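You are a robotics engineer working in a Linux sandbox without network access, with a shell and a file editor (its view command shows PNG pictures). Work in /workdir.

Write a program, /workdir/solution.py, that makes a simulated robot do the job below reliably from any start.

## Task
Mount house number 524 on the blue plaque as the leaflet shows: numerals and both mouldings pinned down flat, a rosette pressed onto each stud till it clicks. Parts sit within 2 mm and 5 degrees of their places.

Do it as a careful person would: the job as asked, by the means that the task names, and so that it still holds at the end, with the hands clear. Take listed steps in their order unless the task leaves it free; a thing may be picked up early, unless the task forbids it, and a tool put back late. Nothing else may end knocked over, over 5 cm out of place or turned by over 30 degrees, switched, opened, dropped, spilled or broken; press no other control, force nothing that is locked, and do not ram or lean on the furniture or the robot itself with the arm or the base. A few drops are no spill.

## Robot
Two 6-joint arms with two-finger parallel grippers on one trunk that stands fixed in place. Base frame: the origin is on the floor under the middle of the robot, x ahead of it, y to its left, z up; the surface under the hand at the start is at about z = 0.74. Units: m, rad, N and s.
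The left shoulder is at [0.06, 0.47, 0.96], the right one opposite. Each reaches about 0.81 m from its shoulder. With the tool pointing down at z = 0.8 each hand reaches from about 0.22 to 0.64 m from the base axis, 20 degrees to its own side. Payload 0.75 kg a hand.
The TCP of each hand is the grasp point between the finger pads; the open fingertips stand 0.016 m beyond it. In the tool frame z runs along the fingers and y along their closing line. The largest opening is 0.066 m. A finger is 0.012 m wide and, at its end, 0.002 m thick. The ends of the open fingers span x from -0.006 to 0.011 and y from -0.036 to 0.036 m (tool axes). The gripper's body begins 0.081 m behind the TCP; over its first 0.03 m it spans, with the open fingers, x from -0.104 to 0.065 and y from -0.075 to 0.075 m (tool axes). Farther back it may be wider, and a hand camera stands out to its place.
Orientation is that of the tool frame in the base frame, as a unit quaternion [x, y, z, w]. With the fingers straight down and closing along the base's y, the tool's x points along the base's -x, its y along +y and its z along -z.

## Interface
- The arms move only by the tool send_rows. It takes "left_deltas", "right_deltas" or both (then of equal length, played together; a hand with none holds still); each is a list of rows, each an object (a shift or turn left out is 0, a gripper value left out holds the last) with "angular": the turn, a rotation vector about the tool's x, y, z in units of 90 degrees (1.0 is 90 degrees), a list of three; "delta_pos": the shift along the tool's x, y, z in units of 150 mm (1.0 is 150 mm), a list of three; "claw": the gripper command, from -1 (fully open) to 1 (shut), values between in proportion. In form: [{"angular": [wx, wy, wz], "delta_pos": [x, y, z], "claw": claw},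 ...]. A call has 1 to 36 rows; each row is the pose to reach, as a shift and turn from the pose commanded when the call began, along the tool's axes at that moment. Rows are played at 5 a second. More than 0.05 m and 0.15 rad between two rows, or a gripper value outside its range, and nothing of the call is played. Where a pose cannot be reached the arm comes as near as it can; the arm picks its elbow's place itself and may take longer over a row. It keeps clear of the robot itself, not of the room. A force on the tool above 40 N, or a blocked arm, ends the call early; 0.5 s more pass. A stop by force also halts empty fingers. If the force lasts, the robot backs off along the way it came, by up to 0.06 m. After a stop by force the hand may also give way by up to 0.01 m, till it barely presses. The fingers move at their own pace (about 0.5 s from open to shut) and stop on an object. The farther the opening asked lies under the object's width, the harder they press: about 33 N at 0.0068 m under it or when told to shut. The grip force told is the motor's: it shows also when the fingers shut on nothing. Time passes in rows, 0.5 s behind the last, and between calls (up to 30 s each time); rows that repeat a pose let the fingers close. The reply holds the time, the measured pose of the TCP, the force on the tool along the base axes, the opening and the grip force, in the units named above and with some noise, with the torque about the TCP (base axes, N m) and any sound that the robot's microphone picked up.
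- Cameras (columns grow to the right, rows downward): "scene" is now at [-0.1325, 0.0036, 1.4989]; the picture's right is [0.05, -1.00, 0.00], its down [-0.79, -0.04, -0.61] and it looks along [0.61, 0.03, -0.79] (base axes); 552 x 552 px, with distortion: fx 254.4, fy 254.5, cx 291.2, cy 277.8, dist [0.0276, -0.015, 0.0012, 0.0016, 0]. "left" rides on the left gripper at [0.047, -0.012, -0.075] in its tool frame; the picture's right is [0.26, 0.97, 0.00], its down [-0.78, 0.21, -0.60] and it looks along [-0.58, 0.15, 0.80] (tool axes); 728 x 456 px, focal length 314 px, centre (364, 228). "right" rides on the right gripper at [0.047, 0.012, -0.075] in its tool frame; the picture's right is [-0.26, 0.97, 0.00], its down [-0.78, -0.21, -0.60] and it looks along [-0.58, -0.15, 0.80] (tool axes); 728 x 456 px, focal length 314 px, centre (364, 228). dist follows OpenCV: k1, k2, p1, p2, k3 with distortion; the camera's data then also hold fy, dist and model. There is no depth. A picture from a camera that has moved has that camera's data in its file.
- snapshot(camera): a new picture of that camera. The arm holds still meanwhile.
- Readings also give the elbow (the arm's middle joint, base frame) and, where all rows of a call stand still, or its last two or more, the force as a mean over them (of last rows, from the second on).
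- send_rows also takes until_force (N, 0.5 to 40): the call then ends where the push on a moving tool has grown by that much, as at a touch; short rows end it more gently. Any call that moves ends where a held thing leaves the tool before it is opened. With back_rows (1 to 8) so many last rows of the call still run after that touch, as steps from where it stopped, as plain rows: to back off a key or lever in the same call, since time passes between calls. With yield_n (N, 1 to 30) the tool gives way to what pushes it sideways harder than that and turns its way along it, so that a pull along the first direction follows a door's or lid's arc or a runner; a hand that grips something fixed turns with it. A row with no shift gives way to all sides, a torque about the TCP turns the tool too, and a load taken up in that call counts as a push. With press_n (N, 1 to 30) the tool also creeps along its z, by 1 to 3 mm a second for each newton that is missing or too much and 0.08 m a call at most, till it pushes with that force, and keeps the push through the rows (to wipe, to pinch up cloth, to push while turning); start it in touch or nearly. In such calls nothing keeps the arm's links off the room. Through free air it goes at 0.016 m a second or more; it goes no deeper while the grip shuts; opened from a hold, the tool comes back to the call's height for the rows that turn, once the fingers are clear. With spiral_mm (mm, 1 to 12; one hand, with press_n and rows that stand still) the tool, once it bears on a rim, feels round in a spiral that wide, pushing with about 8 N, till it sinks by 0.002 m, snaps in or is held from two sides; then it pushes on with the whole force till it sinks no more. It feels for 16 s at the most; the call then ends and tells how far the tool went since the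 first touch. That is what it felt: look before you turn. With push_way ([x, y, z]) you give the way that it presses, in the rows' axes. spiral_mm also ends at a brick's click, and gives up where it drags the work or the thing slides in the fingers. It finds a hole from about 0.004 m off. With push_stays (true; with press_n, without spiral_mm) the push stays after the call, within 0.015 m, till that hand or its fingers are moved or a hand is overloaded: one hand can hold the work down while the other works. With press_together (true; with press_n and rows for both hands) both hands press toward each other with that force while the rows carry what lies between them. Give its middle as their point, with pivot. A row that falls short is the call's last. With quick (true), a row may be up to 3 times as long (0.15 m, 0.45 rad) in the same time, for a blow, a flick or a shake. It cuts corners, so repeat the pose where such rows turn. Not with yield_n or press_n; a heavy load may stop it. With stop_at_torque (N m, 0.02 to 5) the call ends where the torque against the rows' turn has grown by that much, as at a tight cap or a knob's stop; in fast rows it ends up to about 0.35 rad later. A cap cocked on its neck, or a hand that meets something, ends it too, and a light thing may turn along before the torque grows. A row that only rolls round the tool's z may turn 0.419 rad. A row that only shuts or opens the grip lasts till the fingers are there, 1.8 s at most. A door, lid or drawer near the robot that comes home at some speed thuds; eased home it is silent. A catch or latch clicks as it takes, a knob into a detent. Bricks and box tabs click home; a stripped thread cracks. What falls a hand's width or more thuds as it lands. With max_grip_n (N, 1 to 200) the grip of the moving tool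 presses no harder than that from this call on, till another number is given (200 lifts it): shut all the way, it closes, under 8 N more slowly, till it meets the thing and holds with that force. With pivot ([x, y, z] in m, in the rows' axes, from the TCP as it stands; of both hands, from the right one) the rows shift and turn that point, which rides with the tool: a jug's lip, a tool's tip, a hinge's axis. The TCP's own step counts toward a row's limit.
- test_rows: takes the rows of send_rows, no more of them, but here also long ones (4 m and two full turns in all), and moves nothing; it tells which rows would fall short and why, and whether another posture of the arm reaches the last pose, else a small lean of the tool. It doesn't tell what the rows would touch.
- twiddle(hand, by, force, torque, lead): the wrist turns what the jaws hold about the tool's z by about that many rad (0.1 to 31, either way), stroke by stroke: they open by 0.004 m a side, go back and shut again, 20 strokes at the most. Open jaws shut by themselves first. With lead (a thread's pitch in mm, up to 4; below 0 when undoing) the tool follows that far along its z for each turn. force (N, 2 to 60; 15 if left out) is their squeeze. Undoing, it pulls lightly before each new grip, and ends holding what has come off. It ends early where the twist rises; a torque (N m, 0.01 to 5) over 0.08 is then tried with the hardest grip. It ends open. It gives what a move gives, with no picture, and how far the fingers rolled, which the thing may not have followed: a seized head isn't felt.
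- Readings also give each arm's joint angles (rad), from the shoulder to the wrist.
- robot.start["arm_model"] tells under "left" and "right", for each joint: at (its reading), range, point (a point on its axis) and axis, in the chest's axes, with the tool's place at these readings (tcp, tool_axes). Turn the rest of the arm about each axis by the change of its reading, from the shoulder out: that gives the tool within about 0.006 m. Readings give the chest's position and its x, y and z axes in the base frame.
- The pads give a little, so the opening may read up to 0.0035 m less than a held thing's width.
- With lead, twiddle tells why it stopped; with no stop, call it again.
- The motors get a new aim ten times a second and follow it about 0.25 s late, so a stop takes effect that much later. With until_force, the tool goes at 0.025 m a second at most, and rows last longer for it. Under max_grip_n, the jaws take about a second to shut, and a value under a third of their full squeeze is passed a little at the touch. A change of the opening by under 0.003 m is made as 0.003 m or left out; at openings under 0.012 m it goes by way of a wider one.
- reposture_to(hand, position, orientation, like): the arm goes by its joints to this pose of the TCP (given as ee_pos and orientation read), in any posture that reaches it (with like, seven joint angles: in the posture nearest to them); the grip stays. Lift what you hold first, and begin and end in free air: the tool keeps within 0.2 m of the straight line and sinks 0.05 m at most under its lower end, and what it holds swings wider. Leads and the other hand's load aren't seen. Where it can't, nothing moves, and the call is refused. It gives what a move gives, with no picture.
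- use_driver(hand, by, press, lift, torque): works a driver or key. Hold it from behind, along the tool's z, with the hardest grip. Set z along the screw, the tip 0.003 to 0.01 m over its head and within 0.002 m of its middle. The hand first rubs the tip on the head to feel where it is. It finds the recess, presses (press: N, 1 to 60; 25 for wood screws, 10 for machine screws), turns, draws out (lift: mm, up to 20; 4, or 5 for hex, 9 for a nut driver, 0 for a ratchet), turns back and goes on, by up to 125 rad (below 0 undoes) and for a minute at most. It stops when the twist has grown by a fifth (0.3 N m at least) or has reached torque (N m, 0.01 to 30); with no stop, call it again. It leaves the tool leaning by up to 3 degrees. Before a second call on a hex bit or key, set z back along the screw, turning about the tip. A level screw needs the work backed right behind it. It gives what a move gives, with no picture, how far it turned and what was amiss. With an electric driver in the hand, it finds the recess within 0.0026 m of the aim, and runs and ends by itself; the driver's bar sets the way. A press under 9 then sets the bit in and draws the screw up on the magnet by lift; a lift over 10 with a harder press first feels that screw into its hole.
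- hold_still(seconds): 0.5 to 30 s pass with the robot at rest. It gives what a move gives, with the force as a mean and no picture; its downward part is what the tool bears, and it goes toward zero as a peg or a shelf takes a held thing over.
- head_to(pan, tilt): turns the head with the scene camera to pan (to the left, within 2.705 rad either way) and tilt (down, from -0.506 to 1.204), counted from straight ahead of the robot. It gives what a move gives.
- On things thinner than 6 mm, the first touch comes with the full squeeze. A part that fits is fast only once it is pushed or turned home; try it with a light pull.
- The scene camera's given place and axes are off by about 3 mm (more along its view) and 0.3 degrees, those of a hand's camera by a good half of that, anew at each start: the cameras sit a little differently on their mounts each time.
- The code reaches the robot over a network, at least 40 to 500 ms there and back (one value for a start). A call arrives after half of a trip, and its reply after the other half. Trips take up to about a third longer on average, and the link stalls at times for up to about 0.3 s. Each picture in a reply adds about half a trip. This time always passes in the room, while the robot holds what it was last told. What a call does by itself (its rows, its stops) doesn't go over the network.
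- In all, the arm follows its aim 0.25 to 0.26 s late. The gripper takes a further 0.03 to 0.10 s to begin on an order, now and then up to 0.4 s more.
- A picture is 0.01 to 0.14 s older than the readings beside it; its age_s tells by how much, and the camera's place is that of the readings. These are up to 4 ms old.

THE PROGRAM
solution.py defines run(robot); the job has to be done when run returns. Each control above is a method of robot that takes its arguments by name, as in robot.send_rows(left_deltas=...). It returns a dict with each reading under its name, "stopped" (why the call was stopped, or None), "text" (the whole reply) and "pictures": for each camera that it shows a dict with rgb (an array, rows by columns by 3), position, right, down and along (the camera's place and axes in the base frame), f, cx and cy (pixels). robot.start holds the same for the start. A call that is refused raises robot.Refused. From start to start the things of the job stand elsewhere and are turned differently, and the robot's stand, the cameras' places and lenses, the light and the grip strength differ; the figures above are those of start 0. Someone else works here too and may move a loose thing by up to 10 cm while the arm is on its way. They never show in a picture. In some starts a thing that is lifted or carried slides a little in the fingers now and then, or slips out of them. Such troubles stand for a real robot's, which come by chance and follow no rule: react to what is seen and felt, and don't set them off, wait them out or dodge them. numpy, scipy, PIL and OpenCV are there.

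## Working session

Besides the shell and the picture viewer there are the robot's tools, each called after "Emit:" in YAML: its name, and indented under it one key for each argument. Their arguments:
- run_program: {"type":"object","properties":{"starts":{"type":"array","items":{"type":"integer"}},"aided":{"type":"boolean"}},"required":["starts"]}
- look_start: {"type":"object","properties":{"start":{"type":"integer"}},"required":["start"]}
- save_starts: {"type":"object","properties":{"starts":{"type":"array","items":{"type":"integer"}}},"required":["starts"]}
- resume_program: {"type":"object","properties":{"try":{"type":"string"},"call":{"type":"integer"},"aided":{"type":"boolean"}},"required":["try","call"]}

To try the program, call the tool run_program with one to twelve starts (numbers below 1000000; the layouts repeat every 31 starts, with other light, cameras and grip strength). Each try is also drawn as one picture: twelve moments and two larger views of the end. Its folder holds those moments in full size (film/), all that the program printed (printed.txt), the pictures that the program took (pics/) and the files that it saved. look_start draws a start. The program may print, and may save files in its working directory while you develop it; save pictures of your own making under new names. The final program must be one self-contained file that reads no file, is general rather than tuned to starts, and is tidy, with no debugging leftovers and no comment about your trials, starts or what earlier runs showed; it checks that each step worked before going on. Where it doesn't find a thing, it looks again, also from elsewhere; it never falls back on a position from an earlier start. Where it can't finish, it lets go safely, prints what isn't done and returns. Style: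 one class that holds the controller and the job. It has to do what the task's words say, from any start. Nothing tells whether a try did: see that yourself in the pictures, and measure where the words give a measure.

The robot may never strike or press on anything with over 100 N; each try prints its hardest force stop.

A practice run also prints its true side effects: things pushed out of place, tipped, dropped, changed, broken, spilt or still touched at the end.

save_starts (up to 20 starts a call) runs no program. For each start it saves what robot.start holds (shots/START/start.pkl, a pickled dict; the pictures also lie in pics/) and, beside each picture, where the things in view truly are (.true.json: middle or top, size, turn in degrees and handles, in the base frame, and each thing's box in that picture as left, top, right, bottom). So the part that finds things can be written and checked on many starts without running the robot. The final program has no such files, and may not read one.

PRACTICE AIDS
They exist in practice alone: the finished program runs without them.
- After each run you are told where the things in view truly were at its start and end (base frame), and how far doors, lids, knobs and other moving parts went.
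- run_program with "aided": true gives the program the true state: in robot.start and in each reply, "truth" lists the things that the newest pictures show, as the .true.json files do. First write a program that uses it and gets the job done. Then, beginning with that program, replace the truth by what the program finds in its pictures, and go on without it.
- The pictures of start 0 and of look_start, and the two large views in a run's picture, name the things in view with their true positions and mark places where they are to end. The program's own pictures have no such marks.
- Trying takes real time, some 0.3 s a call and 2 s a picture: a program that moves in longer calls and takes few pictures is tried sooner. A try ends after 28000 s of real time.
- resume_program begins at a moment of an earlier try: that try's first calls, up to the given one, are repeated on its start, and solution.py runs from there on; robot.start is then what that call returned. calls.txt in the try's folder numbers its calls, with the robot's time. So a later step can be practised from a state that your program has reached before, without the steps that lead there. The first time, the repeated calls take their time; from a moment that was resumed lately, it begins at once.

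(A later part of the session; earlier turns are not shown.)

```bash
cd /workdir && cat src/b_arm.py
```

```text
class Mounter:
    """The controller and the job. A check that fails raises RuntimeError, and the step is begun anew."""

    def __init__(self, robot):
        self.robot = robot
        self.troubles = (RuntimeError, ValueError, cv2.error, robot.Refused)
        self.now = robot.start
        self.arms = {hand: self.describe_arm(hand) for hand in ("left", "right")}
        # Ten error terms for each arm, then the plaque's x, y and yaw, with their covariance.
        self.state = np.zeros(23)
        self.spread = np.diag(np.r_[[0.05] * 6, [0.03] * 4, [0.05] * 6, [0.03] * 4, 1, 1, 1] ** 2)
        self.steps = [SimpleNamespace(name=name, part=part, seat=pose(np.array(place) * MM), arm=self.arms[part.hand],
                                      delivered=False, done=False, found=None, last_seen=None, fallen=False, setbacks=0)
                      for name, part, place in STEPS]
        self.trays = {}
        self.missed_grips = []
        self.snapped = False

    # ------------------------------------------------------------------ kinematics

    def describe_arm(self, hand):
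        model, chest, picture = self.now["arm_model"][hand], np.array(self.now["chest position"]), self.now["pictures"][hand]
        arm = SimpleNamespace(
            hand=hand, at=np.array(model["at"])[JOINTS], limits=np.array(model["range"])[JOINTS],
            points=np.array(model["point"])[JOINTS] + chest, axes=unit(np.array(model["axis"])[JOINTS]),
            home=pose(model["tcp"] + chest, Rotation.from_matrix(np.array(model["tool_axes"]).T).as_matrix()),
            slot=slice(0, 10) if hand == "left" else slice(10, 20), play=PLAY.copy(), bias=np.zeros(6),
            first_picture=picture, load=None, parked=False, aloft=False, in_step=False, calibrated=False)
        arm.shoulder = arm.points[1]
        arm.command = arm.at.copy()
        arm.mount = arm.told_mount = inverse(self.read_tool(arm)) @ self.told_camera(picture)
        return arm

    def partner(self, arm):
        return self.arms["right" if arm.hand == "left" else "left"]

    @staticmethod
    def forward(arm, q):
        """Tool pose and Jacobian for joint angles."""
        frame, axes, points = np.eye(4), np.empty((6, 3)), np.empty((6, 3))
        for i in range(6):
            axes[i], points[i] = frame[:3, :3] @ arm.axes[i], carry(frame, arm.points[i])
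            joint = pose(turn=arm.axes[i] * (q[i] - arm.at[i]))
            joint[:3, 3] = arm.points[i] - joint[:3, :3] @ arm.points[i]
            frame = frame @ joint
        frame = frame @ arm.home
        return frame, np.vstack([np.cross(axes, frame[:3, 3] - points).T, axes.T])

    @staticmethod
    def pose_error(goal, frame):
        return np.r_[goal[:3, 3] - frame[:3, 3], twist(goal @ inverse(frame))[3:]]

    @staticmethod
    def rough_joints(arm, tools):
        """Joint angles for tool poses in closed form, with the elbow up and the wrist bent forwards."""
        wrist = carry(tools, WRIST) - arm.shoulder
        reach, azimuth = np.linalg.norm(wrist, axis=-1), np.arctan2(wrist[..., 1], wrist[..., 0])
        rise, fold = np.arcsin(wrist[..., 2] / reach), np.arccos(np.minimum(reach / 0.606, 1))
        dip = Rotation.from_rotvec(np.outer(fold - rise, (0, 1, 0))).as_matrix().reshape(*np.shape(rise), 3, 3)
        turn = np.swapaxes(flat(0, 0, 0, azimuth)[..., :3, :3] @ dip, -1, -2) @ tools[..., :3, :3]
        side = np.sign(arm.axes[0, 2])
        return np.stack([side * azimuth, 1.373 - rise - fold, 2 * fold + 0.198,
                         side * np.arctan2(turn[..., 1, 2], -turn[..., 2, 2]), np.arccos(np.clip(turn[..., 0, 2], -1, 1)),
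                         side * np.arctan2(turn[..., 0, 1], -turn[..., 0, 0])], -1)

    def solve(self, arm, goal, q):
        """Joint angles near q that put the tool at the goal, or None."""
        q = np.array(q, float)
        for _ in range(40):
            frame, jacobian = self.forward(arm, q)
            error = self.pose_error(goal, frame)
            if np.abs(error).max() < 1e-6:
                return q
            step = np.linalg.solve(jacobian.T @ jacobian + 1e-6 * np.eye(6), jacobian.T @ error)
            q += step * min(1, 0.4 / np.abs(step).max())
        return None

    def bend(self, arm, q, state=None):
        """How far the true joint angles lie from the ones that are read: offsets, and sag under gravity."""
        terms = (self.state if state is None else state)[arm.slot]
        frame, jacobian = self.forward(arm, q)
        lever = jacobian[2] - 0.12 * np.cross(jacobian[3:].T, frame[:3, 2])[:, 2]
        return terms[:6] + np.r_[0, terms[6:], 0] * lever

    def true_tool(self, arm, q=None, state=None):
        q = self.joints(arm) if q is None else q
        return self.forward(arm, q + self.bend(arm, q, state))[0]

    def read_tool(self, arm):
        turn = Rotation.from_quat(self.now[arm.hand + "_orientation"]).as_matrix()
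        return pose(self.now[arm.hand + "_ee_pos"], turn)

    def joints(self, arm):
        """The joint readings, sharpened by the finer reading of the tool's place."""
        q = np.array(self.now[arm.hand + "_joint angles"])[JOINTS]
        frame, jacobian = self.forward(arm, q)
        weighted = jacobian.T / np.r_[[1e-4] * 3, [8e-4] * 3] ** 2
        miss = self.pose_error(self.read_tool(arm), frame)
        return q + np.linalg.solve(weighted @ jacobian + np.eye(6) / 6e-4 ** 2, weighted @ miss)

    def gap(self, arm):
        return self.now[arm.hand + "_finger_gap"]

    def push(self, arm):
        return self.now[arm.hand + "_contact_force"][2]

    @staticmethod
    def distance(arm, frames):
        """How far from an arm's shoulder poses lie over the table."""
        return np.linalg.norm(frames[..., :2, 3] - arm.shoulder[:2], axis=-1)

    def posture(self, arm, goal, near=None):
        """Joint readings at which the tool is truly at the goal, or None if that is out of reach."""
        if not 0.2 < np.linalg.norm(carry(goal, WRIST) - arm.shoulder) < 0.602:
            return None
        q = self.solve(arm, goal, self.rough_joints(arm, goal) if near is None else near + self.bend(arm, near))
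        if q is None:
            return None
        q -= self.bend(arm, q - self.bend(arm, q))
        if near is None:
            q[5] = wrap(q[5])
        inside = np.all(q > arm.limits[:, 0] + 0.03) and np.all(q < arm.limits[:, 1] - 0.03)
        return q if inside and q[2] > 0.15 else None

    @staticmethod
    def strain(arm, tools):
        """How awkward tool poses are for an arm: near 0 is easy, infinite is not to be tried."""
        wrist = carry(tools, WRIST) - arm.shoulder
        reach, ahead = np.linalg.norm(wrist, axis=-1), wrist[..., 0] + arm.shoulder[0]
        roll = np.abs(wrap(np.arctan2(wrist[..., 1], wrist[..., 0]) - heading(tools) + np.pi))
        lean = np.arccos(np.clip(-tools[..., 2, 2], -1, 1))
        palm, off_base = carry(tools, PALM), tools[..., 0, 3] - 0.035 * np.abs(tools[..., 0, 1]) - TABLE_FREE[0]
        excess = ((reach - 0.55) / 0.035, (0.43 - reach) / 0.06, (0.26 - ahead) / 0.04, lean / 0.35, roll / 5,
                  (palm[..., 0].max(-1) - TABLE_FREE[1]) / 0.02, (0.03 - off_base) / 0.02)
        allowed = (reach < 0.587) & (ahead > 0.2) & (roll < 2.75) & (off_base > 0.005) & (palm[..., 2].min(-1) > TABLE + 0.035)
        return np.where(allowed, sum(np.maximum(each, 0) ** 2 for each in excess), np.inf)

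    def strain_aloft(self, arm, tools):
        """The same for poses in free air, in which the tool may point any way."""
        wrist = carry(tools, WRIST)
        forearm_roll, bend, roll = np.abs(np.moveaxis(self.rough_joints(arm, tools)[..., 3:], -1, 0))
        reach = np.linalg.norm(wrist - arm.shoulder, axis=-1)
        excess = ((reach - 0.52) / 0.03, (0.42 - reach) / 0.06, (0.28 - wrist[..., 0]) / 0.04,
                  (0.9 - bend) / 0.25, (bend - 1.6) / 0.25, forearm_roll / 1.3, roll / 2.5)
        allowed = ((reach < 0.57) & (wrist[..., 0] > 0.23) & (wrist[..., 1] * np.sign(arm.shoulder[1]) > 0.02)
                   & (forearm_roll < 2.4) & (roll < 2.7) & (carry(tools, PALM_BALLS[:, :3])[..., 2].min(-1) > TABLE + 0.12))
        return np.where(allowed, sum(np.maximum(each, 0) ** 2 for each in excess), np.inf)

    # ------------------------------------------------------------------ motion

    def droop(self, arm, q):
        """The middle of the band in which friction holds each joint, as reading less command."""
        return arm.bias - np.array([0, 0.041, 0.029, 0, 0, 0]) * self.forward(arm, q)[1][2]

    def rows_needed(self, arm, start, end):
        step = self.pose_error(self.forward(arm, end)[0], self.forward(arm, start)[0])
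        return 1 + int(max(np.linalg.norm(step[:3]) / 0.04, np.linalg.norm(step[3:]) / 0.13))

    def send(self, arm, commands, opening=None):
        """Plays joint commands as rows, with more rows put in where a step is too long for one."""
        arm.parked = False
        legs = zip([arm.command, *commands[:-1]], commands)
        commands = [q for start, end in legs for q in np.linspace(start, end, self.rows_needed(arm, start, end) + 1)[1:]]
        for first in range(0, len(commands), 26):
            origin, rows = inverse(self.forward(arm, arm.command)[0]), []
            for q in commands[first:first + 26]:
                step = twist(origin @ self.forward(arm, q)[0])
                rows.append({"delta_pos": (step[:3] / 0.15).tolist(), "angular": (step[3:] / (np.pi / 2)).tolist()})
                if opening is not None:
                    rows[-1]["claw"] = float(np.clip(1 - 2 * opening / FULL_OPEN, -1, 1))
            self.now = self.robot.send_rows(**{arm.hand + "_deltas": rows})
            arm.command = np.array(q)
            heard = " ".join(line for line in self.now["text"].splitlines() if line.startswith("heard"))
            self.snapped = (self.snapped or "snap" in heard) and "pop" not in heard
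            if self.now["stopped"] or "out of reach" in self.now["text"]:
                arm.command, arm.in_step = self.joints(arm), False
                raise RuntimeError(self.now["stopped"] or "a row was out of reach")

    def get_in_step(self, arm):
        """Gives the arm an absolute command, from which its rows can count again."""
        q = self.joints(arm)
        arm.command, arm.in_step = q - self.droop(arm, q), True
        frame = self.forward(arm, arm.command)[0]
        self.now = self.robot.reposture_to(
            hand=arm.hand, position=frame[:3, 3].tolist(), orientation=Rotation.from_matrix(frame[:3, :3]).as_quat().tolist(),
            like=list(self.now[arm.hand + "_joint angles"]))

    def follow(self, arm, path, ease=False, learn=False, opening=None, force=0.0):
        """Leads the joints along a path, each command ahead by the joint's play, and learns that play from where they stop.

        With a force, the soft joints are also strained so that the tool bears straight down.
        """
        start = last = self.joints(arm)
        way, commands = np.zeros(6), []
        if ease:
            way = np.sign(path[-1] - start) * (np.abs(path[-1] - start) > SLIGHT)
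            commands.append((arm.command + start - self.droop(arm, start) + way * arm.play) / 2)
        for q in path:
            going = np.abs(q - last) > SLIGHT
            way, last = np.where(going, np.sign(q - last), way), np.where(going, q, last)
            commands.append(q - self.droop(arm, q) + way * arm.play)
        strain = force * self.forward(arm, start)[1][2] / STIFFNESS
        if force:
            commands.insert(0, (arm.command + commands[0] + strain) / 2)
        self.send(arm, np.array(commands + commands[-1:]) - strain, opening)
        if learn:
            miss = np.clip(path[-1] - self.joints(arm), -0.008, 0.008) * np.abs(way)
            arm.bias -= 0.15 * miss
            arm.play = np.maximum(arm.play + 0.06 * way * miss, 0)

    def route(self, arm, q, goal, stride):
        """Joint angles that take the wrist straight to a goal and turn the tool about the upright, so that a load stays level."""
        end = self.posture(arm, goal)
        if end is None:
            raise RuntimeError("out of reach")
        start = self.true_tool(arm, q)
        by_joints = np.sign(arm.axes[0, 2]) * ((end - q)[0] - (end - q)[5])
        swing = by_joints + wrap(heading(goal) - heading(start) - by_joints)
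        rest = twist(inverse(start) @ flat(0, 0, 0, -swing) @ goal)[3:]
        wrist = carry(start, WRIST)
        shift = carry(goal, WRIST) - wrist
        length = max(np.linalg.norm(shift), np.linalg.norm(goal[:3, 3] - start[:3, 3]))
        count = int(np.ceil(max(length / stride, np.hypot(swing, np.linalg.norm(rest)) / 0.1, 1)))
        path = []
        for share in np.arange(1, count + 1) / count:
            frame = flat(0, 0, 0, share * swing) @ start @ pose(turn=share * rest)
            frame[:3, 3] += wrist + share * shift - carry(frame, WRIST)
            frame[2, 3] = start[2, 3] + share * (goal[2, 3] - start[2, 3])
            path.append(self.posture(arm, frame, path[-1] if path else q))
            if path[-1] is None:
                count = int(np.ceil(max(np.abs(end - q).sum() / 0.08, count)))
                return list(np.linspace(q, end, count + 1)[1:])
        return path

    def move(self, arm, *goals, stride=0.025, **manner):
        """Takes the tool through true poses."""
        path = [self.joints(arm)]
        for goal in goals:
            path += self.route(arm, path[-1], goal, stride)
        self.follow(arm, path[1:], **manner)

    def creep(self, arm, goal, learn=True):
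        """A short, slow move, which the sticky joints follow best."""
        self.move(arm, goal, stride=2.5 * MM, ease=True, learn=learn)

    def sink_to(self, arm, goal):
        """Where friction has stopped the tool above a pose, asks the joints for more than is missing."""
        if self.true_tool(arm)[2, 3] > goal[2, 3] + 1.5 * MM and self.push(arm) < TOUCH:
            q = self.joints(arm)
            self.follow(arm, [q + 1.6 * (self.route(arm, q, goal, 1.0)[-1] - q)], ease=True)

    def relax(self, arm):
        """Takes the tension out of the arm where it stands."""
        self.follow(arm, [self.joints(arm)])

    def set_fingers(self, arm, opening):
        self.send(arm, [arm.command] * 4, opening)

    @staticmethod
    def tip_height(tool):
        return carry(tool, TIP)[2]

    def glide(self, arm, goal, stride=0.06, **manner):
        """Takes the tool to a true pose in free air, with each joint going its shortest way in steps of so many radians."""
        start, end = self.joints(arm), self.posture(arm, goal)
        if end is None:
            raise RuntimeError("out of reach")
        self.follow(arm, list(np.linspace(start, end, 2 + int(np.abs(end - start).max() / stride))[1:]), **manner)

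    def rise(self, arm):
        """Lifts the hand straight up to cruising height, slowly at first. From beside the other hand, it backs away instead."""
        here = self.true_tool(arm)
        missing = CRUISE - self.tip_height(here)
        if arm.aloft:
            if np.linalg.norm((here - self.true_tool(self.partner(arm)))[:3, 3]) < 0.14:
                self.glide(arm, here @ pose((0, 0, -STAND_OFF)), 0.02, ease=True)
            self.glide(arm, self.parking(arm))
            arm.aloft = False
        elif missing > 0.012:
            start = self.joints(arm)
            try:
                path = self.route(arm, start, raised(here, min(missing, 0.018)), 0.004)
                path += self.route(arm, path[-1], raised(here, missing), 0.015)
            except RuntimeError:
                path = list(np.linspace(start, start - [0, missing / 0.5, 0, 0, 0, 0], 8)[1:])
            self.follow(arm, path, ease=True)
        q = self.joints(arm)
        if not arm.in_step or np.any(np.abs(q - arm.command - self.droop(arm, q)) > arm.play + 0.025):
            self.get_in_step(arm)

    def travel(self, arm, goal):
        """Goes to a pose at cruising height or above, with the other arm out of the way."""
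        self.park(self.partner(arm))
        self.fly(arm, goal)

    def fly(self, arm, goal):
        self.rise(arm)
        above = raised(goal, max(CRUISE - self.tip_height(goal), 0))
        self.move(arm, above, opening=None if arm.load else FULL_OPEN)
        if above[2, 3] > goal[2, 3] + 2 * MM:
            self.move(arm, goal, stride=0.006, ease=True, learn=True)

    @staticmethod
    def parking(arm):
        return pointing((0.38, 1.15 * arm.shoulder[1], TABLE + (0.11 if arm.load else 0.17)), 0)

    def park(self, arm):
        if not arm.parked:
            self.fly(arm, self.parking(arm))
            arm.parked = True
```

```bash
cd /workdir && cat src/a_head.py
```

```text
"""Mounts house number 524 on the blue plaque: three numerals, two mouldings, four rosettes.

The arms read their own pose only roughly, so every reach ends on what the hand's camera sees. The plaque, whose
shape is known, also serves to learn each arm's errors. Where a place on it is out of easy reach, the plaque is first
drawn nearer by one of its studs.
"""
from types import SimpleNamespace

import cv2
import numpy as np
from scipy import fft, ndimage
from scipy.spatial.transform import Rotation

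MM = 1e-3
DEG = np.pi / 180


def pose(position=(0, 0, 0), turn=(0, 0, 0)):
    """Rigid pose from a position and a rotation vector or matrix."""
    out = np.eye(4)
    turn = np.array(turn, float)
    out[:3, :3] = turn if turn.ndim == 2 else cv2.Rodrigues(turn)[0]
    out[:3, 3] = position
    return out


def flat(x, y, z, yaw):
    """Level pose, or an array of them."""
    x, y, z, yaw = np.broadcast_arrays(x, y, z, yaw)
    out = np.tile(np.eye(4), x.shape + (1, 1))
    out[..., 0, 0] = out[..., 1, 1] = np.cos(yaw)
    out[..., 1, 0], out[..., 0, 1] = np.sin(yaw), -np.sin(yaw)
    out[..., :3, 3] = np.stack([x, y, z], -1)
    return out


def inverse(frame):
    return np.linalg.inv(frame)


def twist(frame):
    """Position and rotation vector of a pose, as six numbers."""
    return np.r_[frame[:3, 3], Rotation.from_matrix(frame[:3, :3]).as_rotvec()]


def adjoint(frame):
    """Turns a small motion given in a frame into the same motion given in its parent."""
    out = np.zeros((6, 6))
    out[:3, :3] = out[3:, 3:] = frame[:3, :3]
    out[:3, 3:] = np.cross(frame[:3, 3], frame[:3, :3].T).T
    return out


def doubt(millimetres, degrees, frame=np.eye(4)):
    """Covariance of a pose whose shifts and turns are unsure by so much along the axes of a frame."""
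    sizes = np.r_[np.ones(3) * millimetres * MM, np.ones(3) * degrees * DEG]
    return adjoint(frame) @ np.diag(sizes ** 2) @ adjoint(frame).T


def nudged(frame, step):
    return frame @ pose(step[:3], step[3:])


def raised(frame, height):
    return pose((0, 0, height)) @ frame


def heading(frame):
    return np.arctan2(frame[..., 1, 0], frame[..., 0, 0])


def carry(frame, points):
    """Points given in a frame, or in each of an array of frames, as its parent sees them."""
    if np.ndim(points) == 1:
        return frame[..., :3, :3] @ points + frame[..., :3, 3]
    return points @ np.swapaxes(frame[..., :3, :3], -1, -2) + frame[..., None, :3, 3]


def unit(vectors):
    return vectors / np.maximum(np.linalg.norm(vectors, axis=-1, keepdims=True), 1e-12)


def at_height(points, z):
    return np.c_[points, np.full(len(points), z)]


def wrap(angle):
    return (angle + np.pi) % (2 * np.pi) - np.pi


def circle(radius):
    angles = np.arange(0, 360, 15) * DEG
    return radius * np.c_[np.cos(angles), np.sin(angles)]


def rectangle(half_length, half_width):
    return np.array([(-1, -1), (1, -1), (1, 1), (-1, 1)]) * (half_length, half_width)


def lathed(*profile):
    """Points on a round body with the given radii and heights in millimetres."""
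    return np.vstack([at_height(circle(radius), z) for radius, z in profile]) * MM


def whiteness(rgb):
    return np.log(rgb.min(-1) + 12)


def darkness(rgb):
    return -np.log(rgb.max(-1) + 12)


def goldness(rgb):
    return np.log((rgb[..., 0] + 12) / (rgb[..., 2] + 12))


def blueness(rgb):
    return -goldness(rgb)


def deep_blue(rgb):
    """Blueness that is blind to the other colours and closes over mounted parts."""
    return ndimage.grey_closing(np.clip(blueness(rgb), 0, 0.45), 7)


def woodiness(rgb):
    """How much warmer a colour is than the table, which fills most of the picture. It closes over what lies in a tray."""
    gold = goldness(rgb)
    return ndimage.grey_closing(np.clip(gold - np.median(gold), 0.05, 0.35), 9)


def glare(rgb):
    return np.clip((rgb[..., 0] - 238) / 15, 0, 1)


def lustre(rgb, trust=1.0):
    """Goldness that is the same for all shades of the metal and does not fade in a highlight."""
    return np.minimum(goldness(rgb) + 0.6 * trust * glare(rgb), 0.95)


def sheen(rgb):
    """Lustre along lines, in which a highlight does not count if the ground at the line's outer end glares as well."""
    return lustre(rgb, 1 - glare(rgb[:, -6:]).max(1, keepdims=True))


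def deep_gold(rgb):
    """Goldness that is blind to wood against the table."""
    return np.clip(goldness(rgb), 0.6, 1.1)


def steeliness(rgb):
    """How much the greys along lines stand out from the colour at each line's outer end."""
    return np.linalg.norm(np.log((rgb + 12) / (rgb[:, -1:] + 12)), axis=-1) * np.clip(2.5 - 10 * np.abs(goldness(rgb)), 0, 1)


def shape(cue, outline=None, thick=0.0, solid=None, lines=None, spacing=1.5 * MM, blur=1.0, border=5 * MM, colour=None):
    """A thing as the cameras see it: an outline with a thickness, a convex solid or some straight edges.

    The cue falls across its edges; it is searched for by its colour.
    """
    return SimpleNamespace(cue=cue, colour=colour or cue, outline=outline, thick=thick, solid=solid, lines=lines,
                           spacing=spacing, blur=blur, border=border)


# The robot. Points of the hand are in the tool's frame.
JOINTS = [0, 1, 3, 4, 5, 6]
STIFFNESS = np.array([45, 160, 170, 115, 115, 115])
PLAY = np.array([1.0, 15.3, 7.0, 1.5, 3.8, 2.2]) * 1e-3
SLIGHT = np.array([0.4, 0.6, 0.8, 2.0, 1.5, 2.0]) * 1e-3
TOUCH = 12.0
FULL_OPEN = 0.066
TIP = np.array([2.3, 0, 16.5]) * MM
WRIST = np.array([0, 0, -0.2])
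PALM = at_height(rectangle(0.085, 0.075) - (0.02, 0), -0.081)
BLADE = np.array([(7.5, 0.5, 17.5), (8, 2.5, 17.5), (-2.2, 0.5, 17.6), (-2.2, 2, 17.6), (-30, 8, -60), (-30, 27, -60),
                  (13.8, 17.2, -14), (16, 27, -40), (19, 6, -38), (18, 8, -60)]) * MM
BLADE_EDGES = np.array([[(12.72, 14.36, -8), (8.25, 2.83, 16)], [(6, 0.49, 17.47), (-1.49, 0.49, 17.61)],
                        [(-4.07, 0.98, 12), (-17.32, 4.6, -25)]]) * MM
KNUCKLE = np.array([(x, y, z) for x, z in ((14, -37), (21, -39), (25.5, -44), (25, -51), (19, -58), (15, -66), (0, -66))
                    for y in (2.2 - 0.1 * z, 27)]) * MM
FINGER_BALLS = np.array([(2.5, 2, 14, 5.5), (1.5, 4, 6, 7.5), (0.5, 7, -4, 9.5), (-0.5, 10, -16, 14),
                         (-2, 14, -32, 19), (-5, 17, -55, 25)]) * MM
PALM_BALLS = np.array([(x, y, -115, 50) for x in (-65, -20, 25) for y in (-35, 35)] + [(47, 0, -80, 35), (0, 0, -190, 60)]) * MM
STAND_OFF = 0.07
FINGERS_DOWN = pose(turn=np.diag([-1.0, 1, -1]))


def pointing(point, yaw, lean=0.0):
    """Tool pose with the fingertips at a point, closing across the yaw and leaning along it."""
    return flat(*point, yaw) @ pose(turn=(0, -lean, 0)) @ FINGERS_DOWN @ pose(-TIP)


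# The table, and the plaque in its own frame: x to the right along its face, y up towards the hanger.
TABLE = 0.74
TABLE_FREE = (0.2, 0.73)
TRAY_FLOOR = TABLE + 4 * MM
CRUISE = TABLE + 0.07
FACE = TABLE + 18.9 * MM
BOARD = np.array([(s * (189.6 - 25.9 * (i % 2)), s * 21.8 * (i - 3)) for s in (1, -1) for i in range(7)]) * MM
HANGER = np.array([0, 77, -17]) * MM
RIM = at_height(np.vstack([BOARD, [(0, 0.09)], [(x, y) for x in np.linspace(-0.16, 0.16, 11) for y in (-0.066, 0.066)]]), 0)
RINGS = at_height(np.array([(-100, 51), (100, 51), (-100, -51), (100, -51), (-66, 29.85), (-66, -26),
                            (4, 29.7), (4, -26), (70.6, 29.85), (76.1, -26)]), 0.4) * MM
STUDS = at_height(rectangle(140, 46), 0) * MM
STUD_WIDTH = 8.4 * MM
DRAG_RADIUS = 0.175
PLAQUE = shape(blueness, BOARD, 18.4 * MM, spacing=4 * MM, blur=2.0, border=20 * MM, colour=deep_blue)
STUD = shape(goldness, solid=lathed((3.15, 5.5), (4.4, 3.3)), blur=2.0)
TRAYS = {"left": shape(woodiness, rectangle(0.115, 0.12), border=25 * MM),
         "right": shape(woodiness, rectangle(0.115, 0.14), border=25 * MM)}


# The parts. Each has its origin in the middle of its top. Their sides mirror what is round them, so a part may
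# show with or without them: that is its other shape. Marks on its underside tell how a fallen part lies.
THICK = 10 * MM
LEANS = np.array([-24, -16, -8, 0, 8, 16, 24, 32, 40]) * DEG


def grips(width, middle, depth, yaws, side=(0, 0, 0), leans=LEANS):
    """Tool poses in a part's frame, each with the part's width, that close on it from one side.

    The fingertips go so deep beyond a middle; leaning ones do so with their lower corner.
    """
    slants = [pointing(np.array([2 * np.sin(lean), 0, 4.8 * abs(np.sin(lean)) - depth]) * MM, 0, lean) for lean in leans]
    return [(flat(*np.multiply(middle, MM), yaw * DEG) @ pose(turn=np.multiply(side, DEG)) @ slant, width * MM)
            for yaw in yaws for slant in slants]


def make_part(usual_grips, other_grips, **traits):
    tools, widths = (np.array(column) for column in zip(*usual_grips, *other_grips))
    return SimpleNamespace(grips=tools, widths=widths, usual=np.arange(len(tools)) < len(usual_grips),
                           from_above=tools[:, 2, 2] < -0.7, **traits)


def numeral(waists, pins, corners):
    """A numeral from the widths and middles of two places to grip it, its pins and its outline."""
    outline = np.reshape(corners, (-1, 2)) * MM
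    across = [grips(width, (x, y, -5), 3.2, (-90, 90), (0, side, 0)) for side in (0, 180) for width, x, y in waists]
    by_faces = [grips(9.6, (0, waists[0][2], -5), -13, (-90, 90), (side, 0, 0)) for side in (-90, 90)]
    return make_part(
        across[0], sum(across[1:] + by_faces, []), hand="left", margins=(20 * MM, 20 * MM),
        shape=shape(whiteness, outline), other_shape=shape(whiteness, outline, THICK), marks=[],
        body=np.vstack([at_height(outline, z) for z in (0, -THICK)]), pins=at_height(np.array(pins), -20) * MM,
        turns=np.zeros(1), rest=TABLE + 24.5 * MM, attitudes=[(0, 0, 0)],
        loose=((3, 1.5, 3), (1.5, 5, 2.5)), rocking=(3, 2, 1), entry=10 * MM, snaps=False)


FIVE = numeral([(46, 0, -12), (38.5, 0, 26)], [(4, 29.85), (4, -26)], [
    (-21.2, -3.4), (-8.5, -5.6), (-6.4, -2.7), (-3.7, -1), (0.8, -0.6), (4.2, -2), (6.5, -4.9), (7.7, -9.1),
    (7.4, -13.7), (5.9, -17.3), (3.2, -19.7), (-0.3, -20.6), (-4.1, -20), (-6.9, -18.2), (-8.8, -15.1), (-9.5, -11.2),
    (-23.7, -11.2), (-22.8, -18.7), (-19.8, -25.3), (-14.4, -30.5), (-7.4, -33.3), (1.4, -34.1), (8.2, -33.2),
    (14.7, -30), (19.7, -24.7), (22.7, -18.4), (23.7, -11.2), (23, -3.4), (20.6, 2.9), (16.3, 8.1), (10.7, 11.1),
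    (4.7, 12), (-0.5, 11.4), (-4.8, 9.6), (-7.4, 7.6), (-6.7, 17.4), (19.5, 17.5), (19.5, 34), (-18.8, 34.1)])
TWO = numeral([(46, 0, 12), (46, 0, -26)], [(4, 29.7), (4, -26)], [
    (23.6, -34.2), (23.6, -17.6), (-1.2, -17.6), (4, -13.4), (9.8, -8.7), (15.9, -3.1), (19.6, 1.7), (22.2, 7.1),
    (23.1, 13.7), (22.3, 20.3), (19.3, 26.5), (14.2, 31), (7.9, 33.5), (1.2, 34.2), (-6.2, 33.6), (-12.8, 31.3),
    (-18, 27.4), (-21.7, 21.6), (-23.3, 15.3), (-23.4, 9.1), (-8.5, 9.2), (-8.4, 13.5), (-7, 17), (-4.6, 19.4),
    (-0.9, 20.3), (2.9, 19.7), (5.3, 17.6), (6.7, 14.3), (5.9, 10.1), (3.3, 6.5), (-2.3, 0.8), (-9.6, -6), (-16.6, -13),
    (-20.4, -18), (-22.6, -22.4), (-23.5, -27.1), (-23.6, -34.2)])
FOUR = numeral([(46, 0, -12.8), (30, 0.9, 21)], [(0.6, 29.85), (6.1, -26)], [
    (-11.7, 23.7), (-15.1, 13.5), (-19, 3.5), (-23.6, -5.9), (-23.5, -20.4), (1.8, -20.4), (1.8, -34.1), (16.3, -34.1),
    (16.3, -20.5), (23.6, -20.4), (23.5, -6.1), (16.3, -6), (16.3, 27.6), (9.8, 27.6), (8.1, 22), (5.2, 14.8),
    (1.8, 7.7), (1.7, -5.9), (-12.9, -6), (-6.3, 4), (-1.4, 13), (2.3, 21.2), (4.7, 27.9), (6.1, 34.1), (-9, 34)])
BAR = np.array([(x, side * y, z) for x in np.linspace(-115, 115, 11) for side in (1, -1)
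                for y, z in ((4.3, 0), (5.35, -0.45), (5.8, -1.5), (5.8, -10))]) * MM
MOULDING = make_part(
    grips(11.2, (0, 0, -5), 3.2, (0, 180)),
    sum((grips(9.6 if side % 180 else 11.2, (x, 0, -5), 3.2, (0, 180), (side, 0, 0))
         for side in (0, 90, 180, 270) for x in (-40, 0, 40) if side or x), []),
    hand="right", margins=(25 * MM, 9 * MM),
    shape=shape(sheen, rectangle(0.115, 0.006), solid=BAR, blur=2.0, border=8 * MM, colour=deep_gold),
    other_shape=shape(sheen, solid=BAR[BAR[:, 2] > -2 * MM], blur=2.0),
    marks=[shape(steeliness, solid=lathed((2, -10), (2, -20)) + (x, 0, 0), spacing=1 * MM) for x in (-0.1, 0.1)],
    body=BAR, pins=np.array([(-100, 0, -20), (100, 0, -20)]) * MM, turns=np.array([0, np.pi]), rest=TABLE + 24.5 * MM,
    attitudes=[(roll, 0, 0) for roll in (0, 90, 180, 270)],
    loose=((0.6, 0.5, 1), (0.3, 2, 0.4)), rocking=(0.3, 2, 1), entry=10 * MM, snaps=False)
CAP = lathed((9.9, -12), (9.9, -3.4), (8, -1.06), (4, -0.4), (0.1, 0))
ROSETTE = make_part(
    grips(19, (0, 0, -7), 4, range(0, 360, 30), leans=LEANS[3:]),
    sum((grips(19, (0, 0, -7), 4, range(0, 360, 30), (0, side, 0), LEANS[3:]) for side in (90, 180, 270)), []),
    hand="right", margins=(25 * MM, 15 * MM),
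    shape=shape(goldness, circle(0.0105), solid=CAP, spacing=1 * MM, blur=1.5, colour=deep_gold), other_shape=None,
    marks=[shape(darkness, solid=lathed((4.9, -12)), spacing=1 * MM)],
    body=CAP, pins=np.array([(0, 0, -12)]) * MM, turns=np.arange(0, 360, 30) * DEG, rest=TABLE + 16 * MM,
    attitudes=[(0, 0, 0), (180, 0, 0)] + list(at_height(circle(90)[::2], 0)),
    loose=((2, 0.7, 2), (0.5, 3, 0.5)), rocking=(0.5, 0.5, 1), entry=5.5 * MM, snaps=True)

# The leaflet's steps, in its order: name, part, and its place on the plaque in millimetres.
STEPS = [("numeral 5", FIVE, (-70, 0, 10.9)), ("numeral 2", TWO, (0, 0, 10.9)), ("numeral 4", FOUR, (70, 0, 10.9)),
         ("upper moulding", MOULDING, (0, 51, 10.9)), ("lower moulding", MOULDING, (0, -51, 10.9)),
         ("upper left rosette", ROSETTE, (-140, 46, 12)), ("upper right rosette", ROSETTE, (140, 46, 12)),
         ("lower left rosette", ROSETTE, (-140, -46, 12)), ("lower right rosette", ROSETTE, (140, -46, 12))]
FEELERS = np.array([(0, 0), (0, 0), (0, 0), (1.5, 0), (-1.5, 0), (0, 1.5), (0, -1.5), (3, 0), (-3, 0)]) * MM
```

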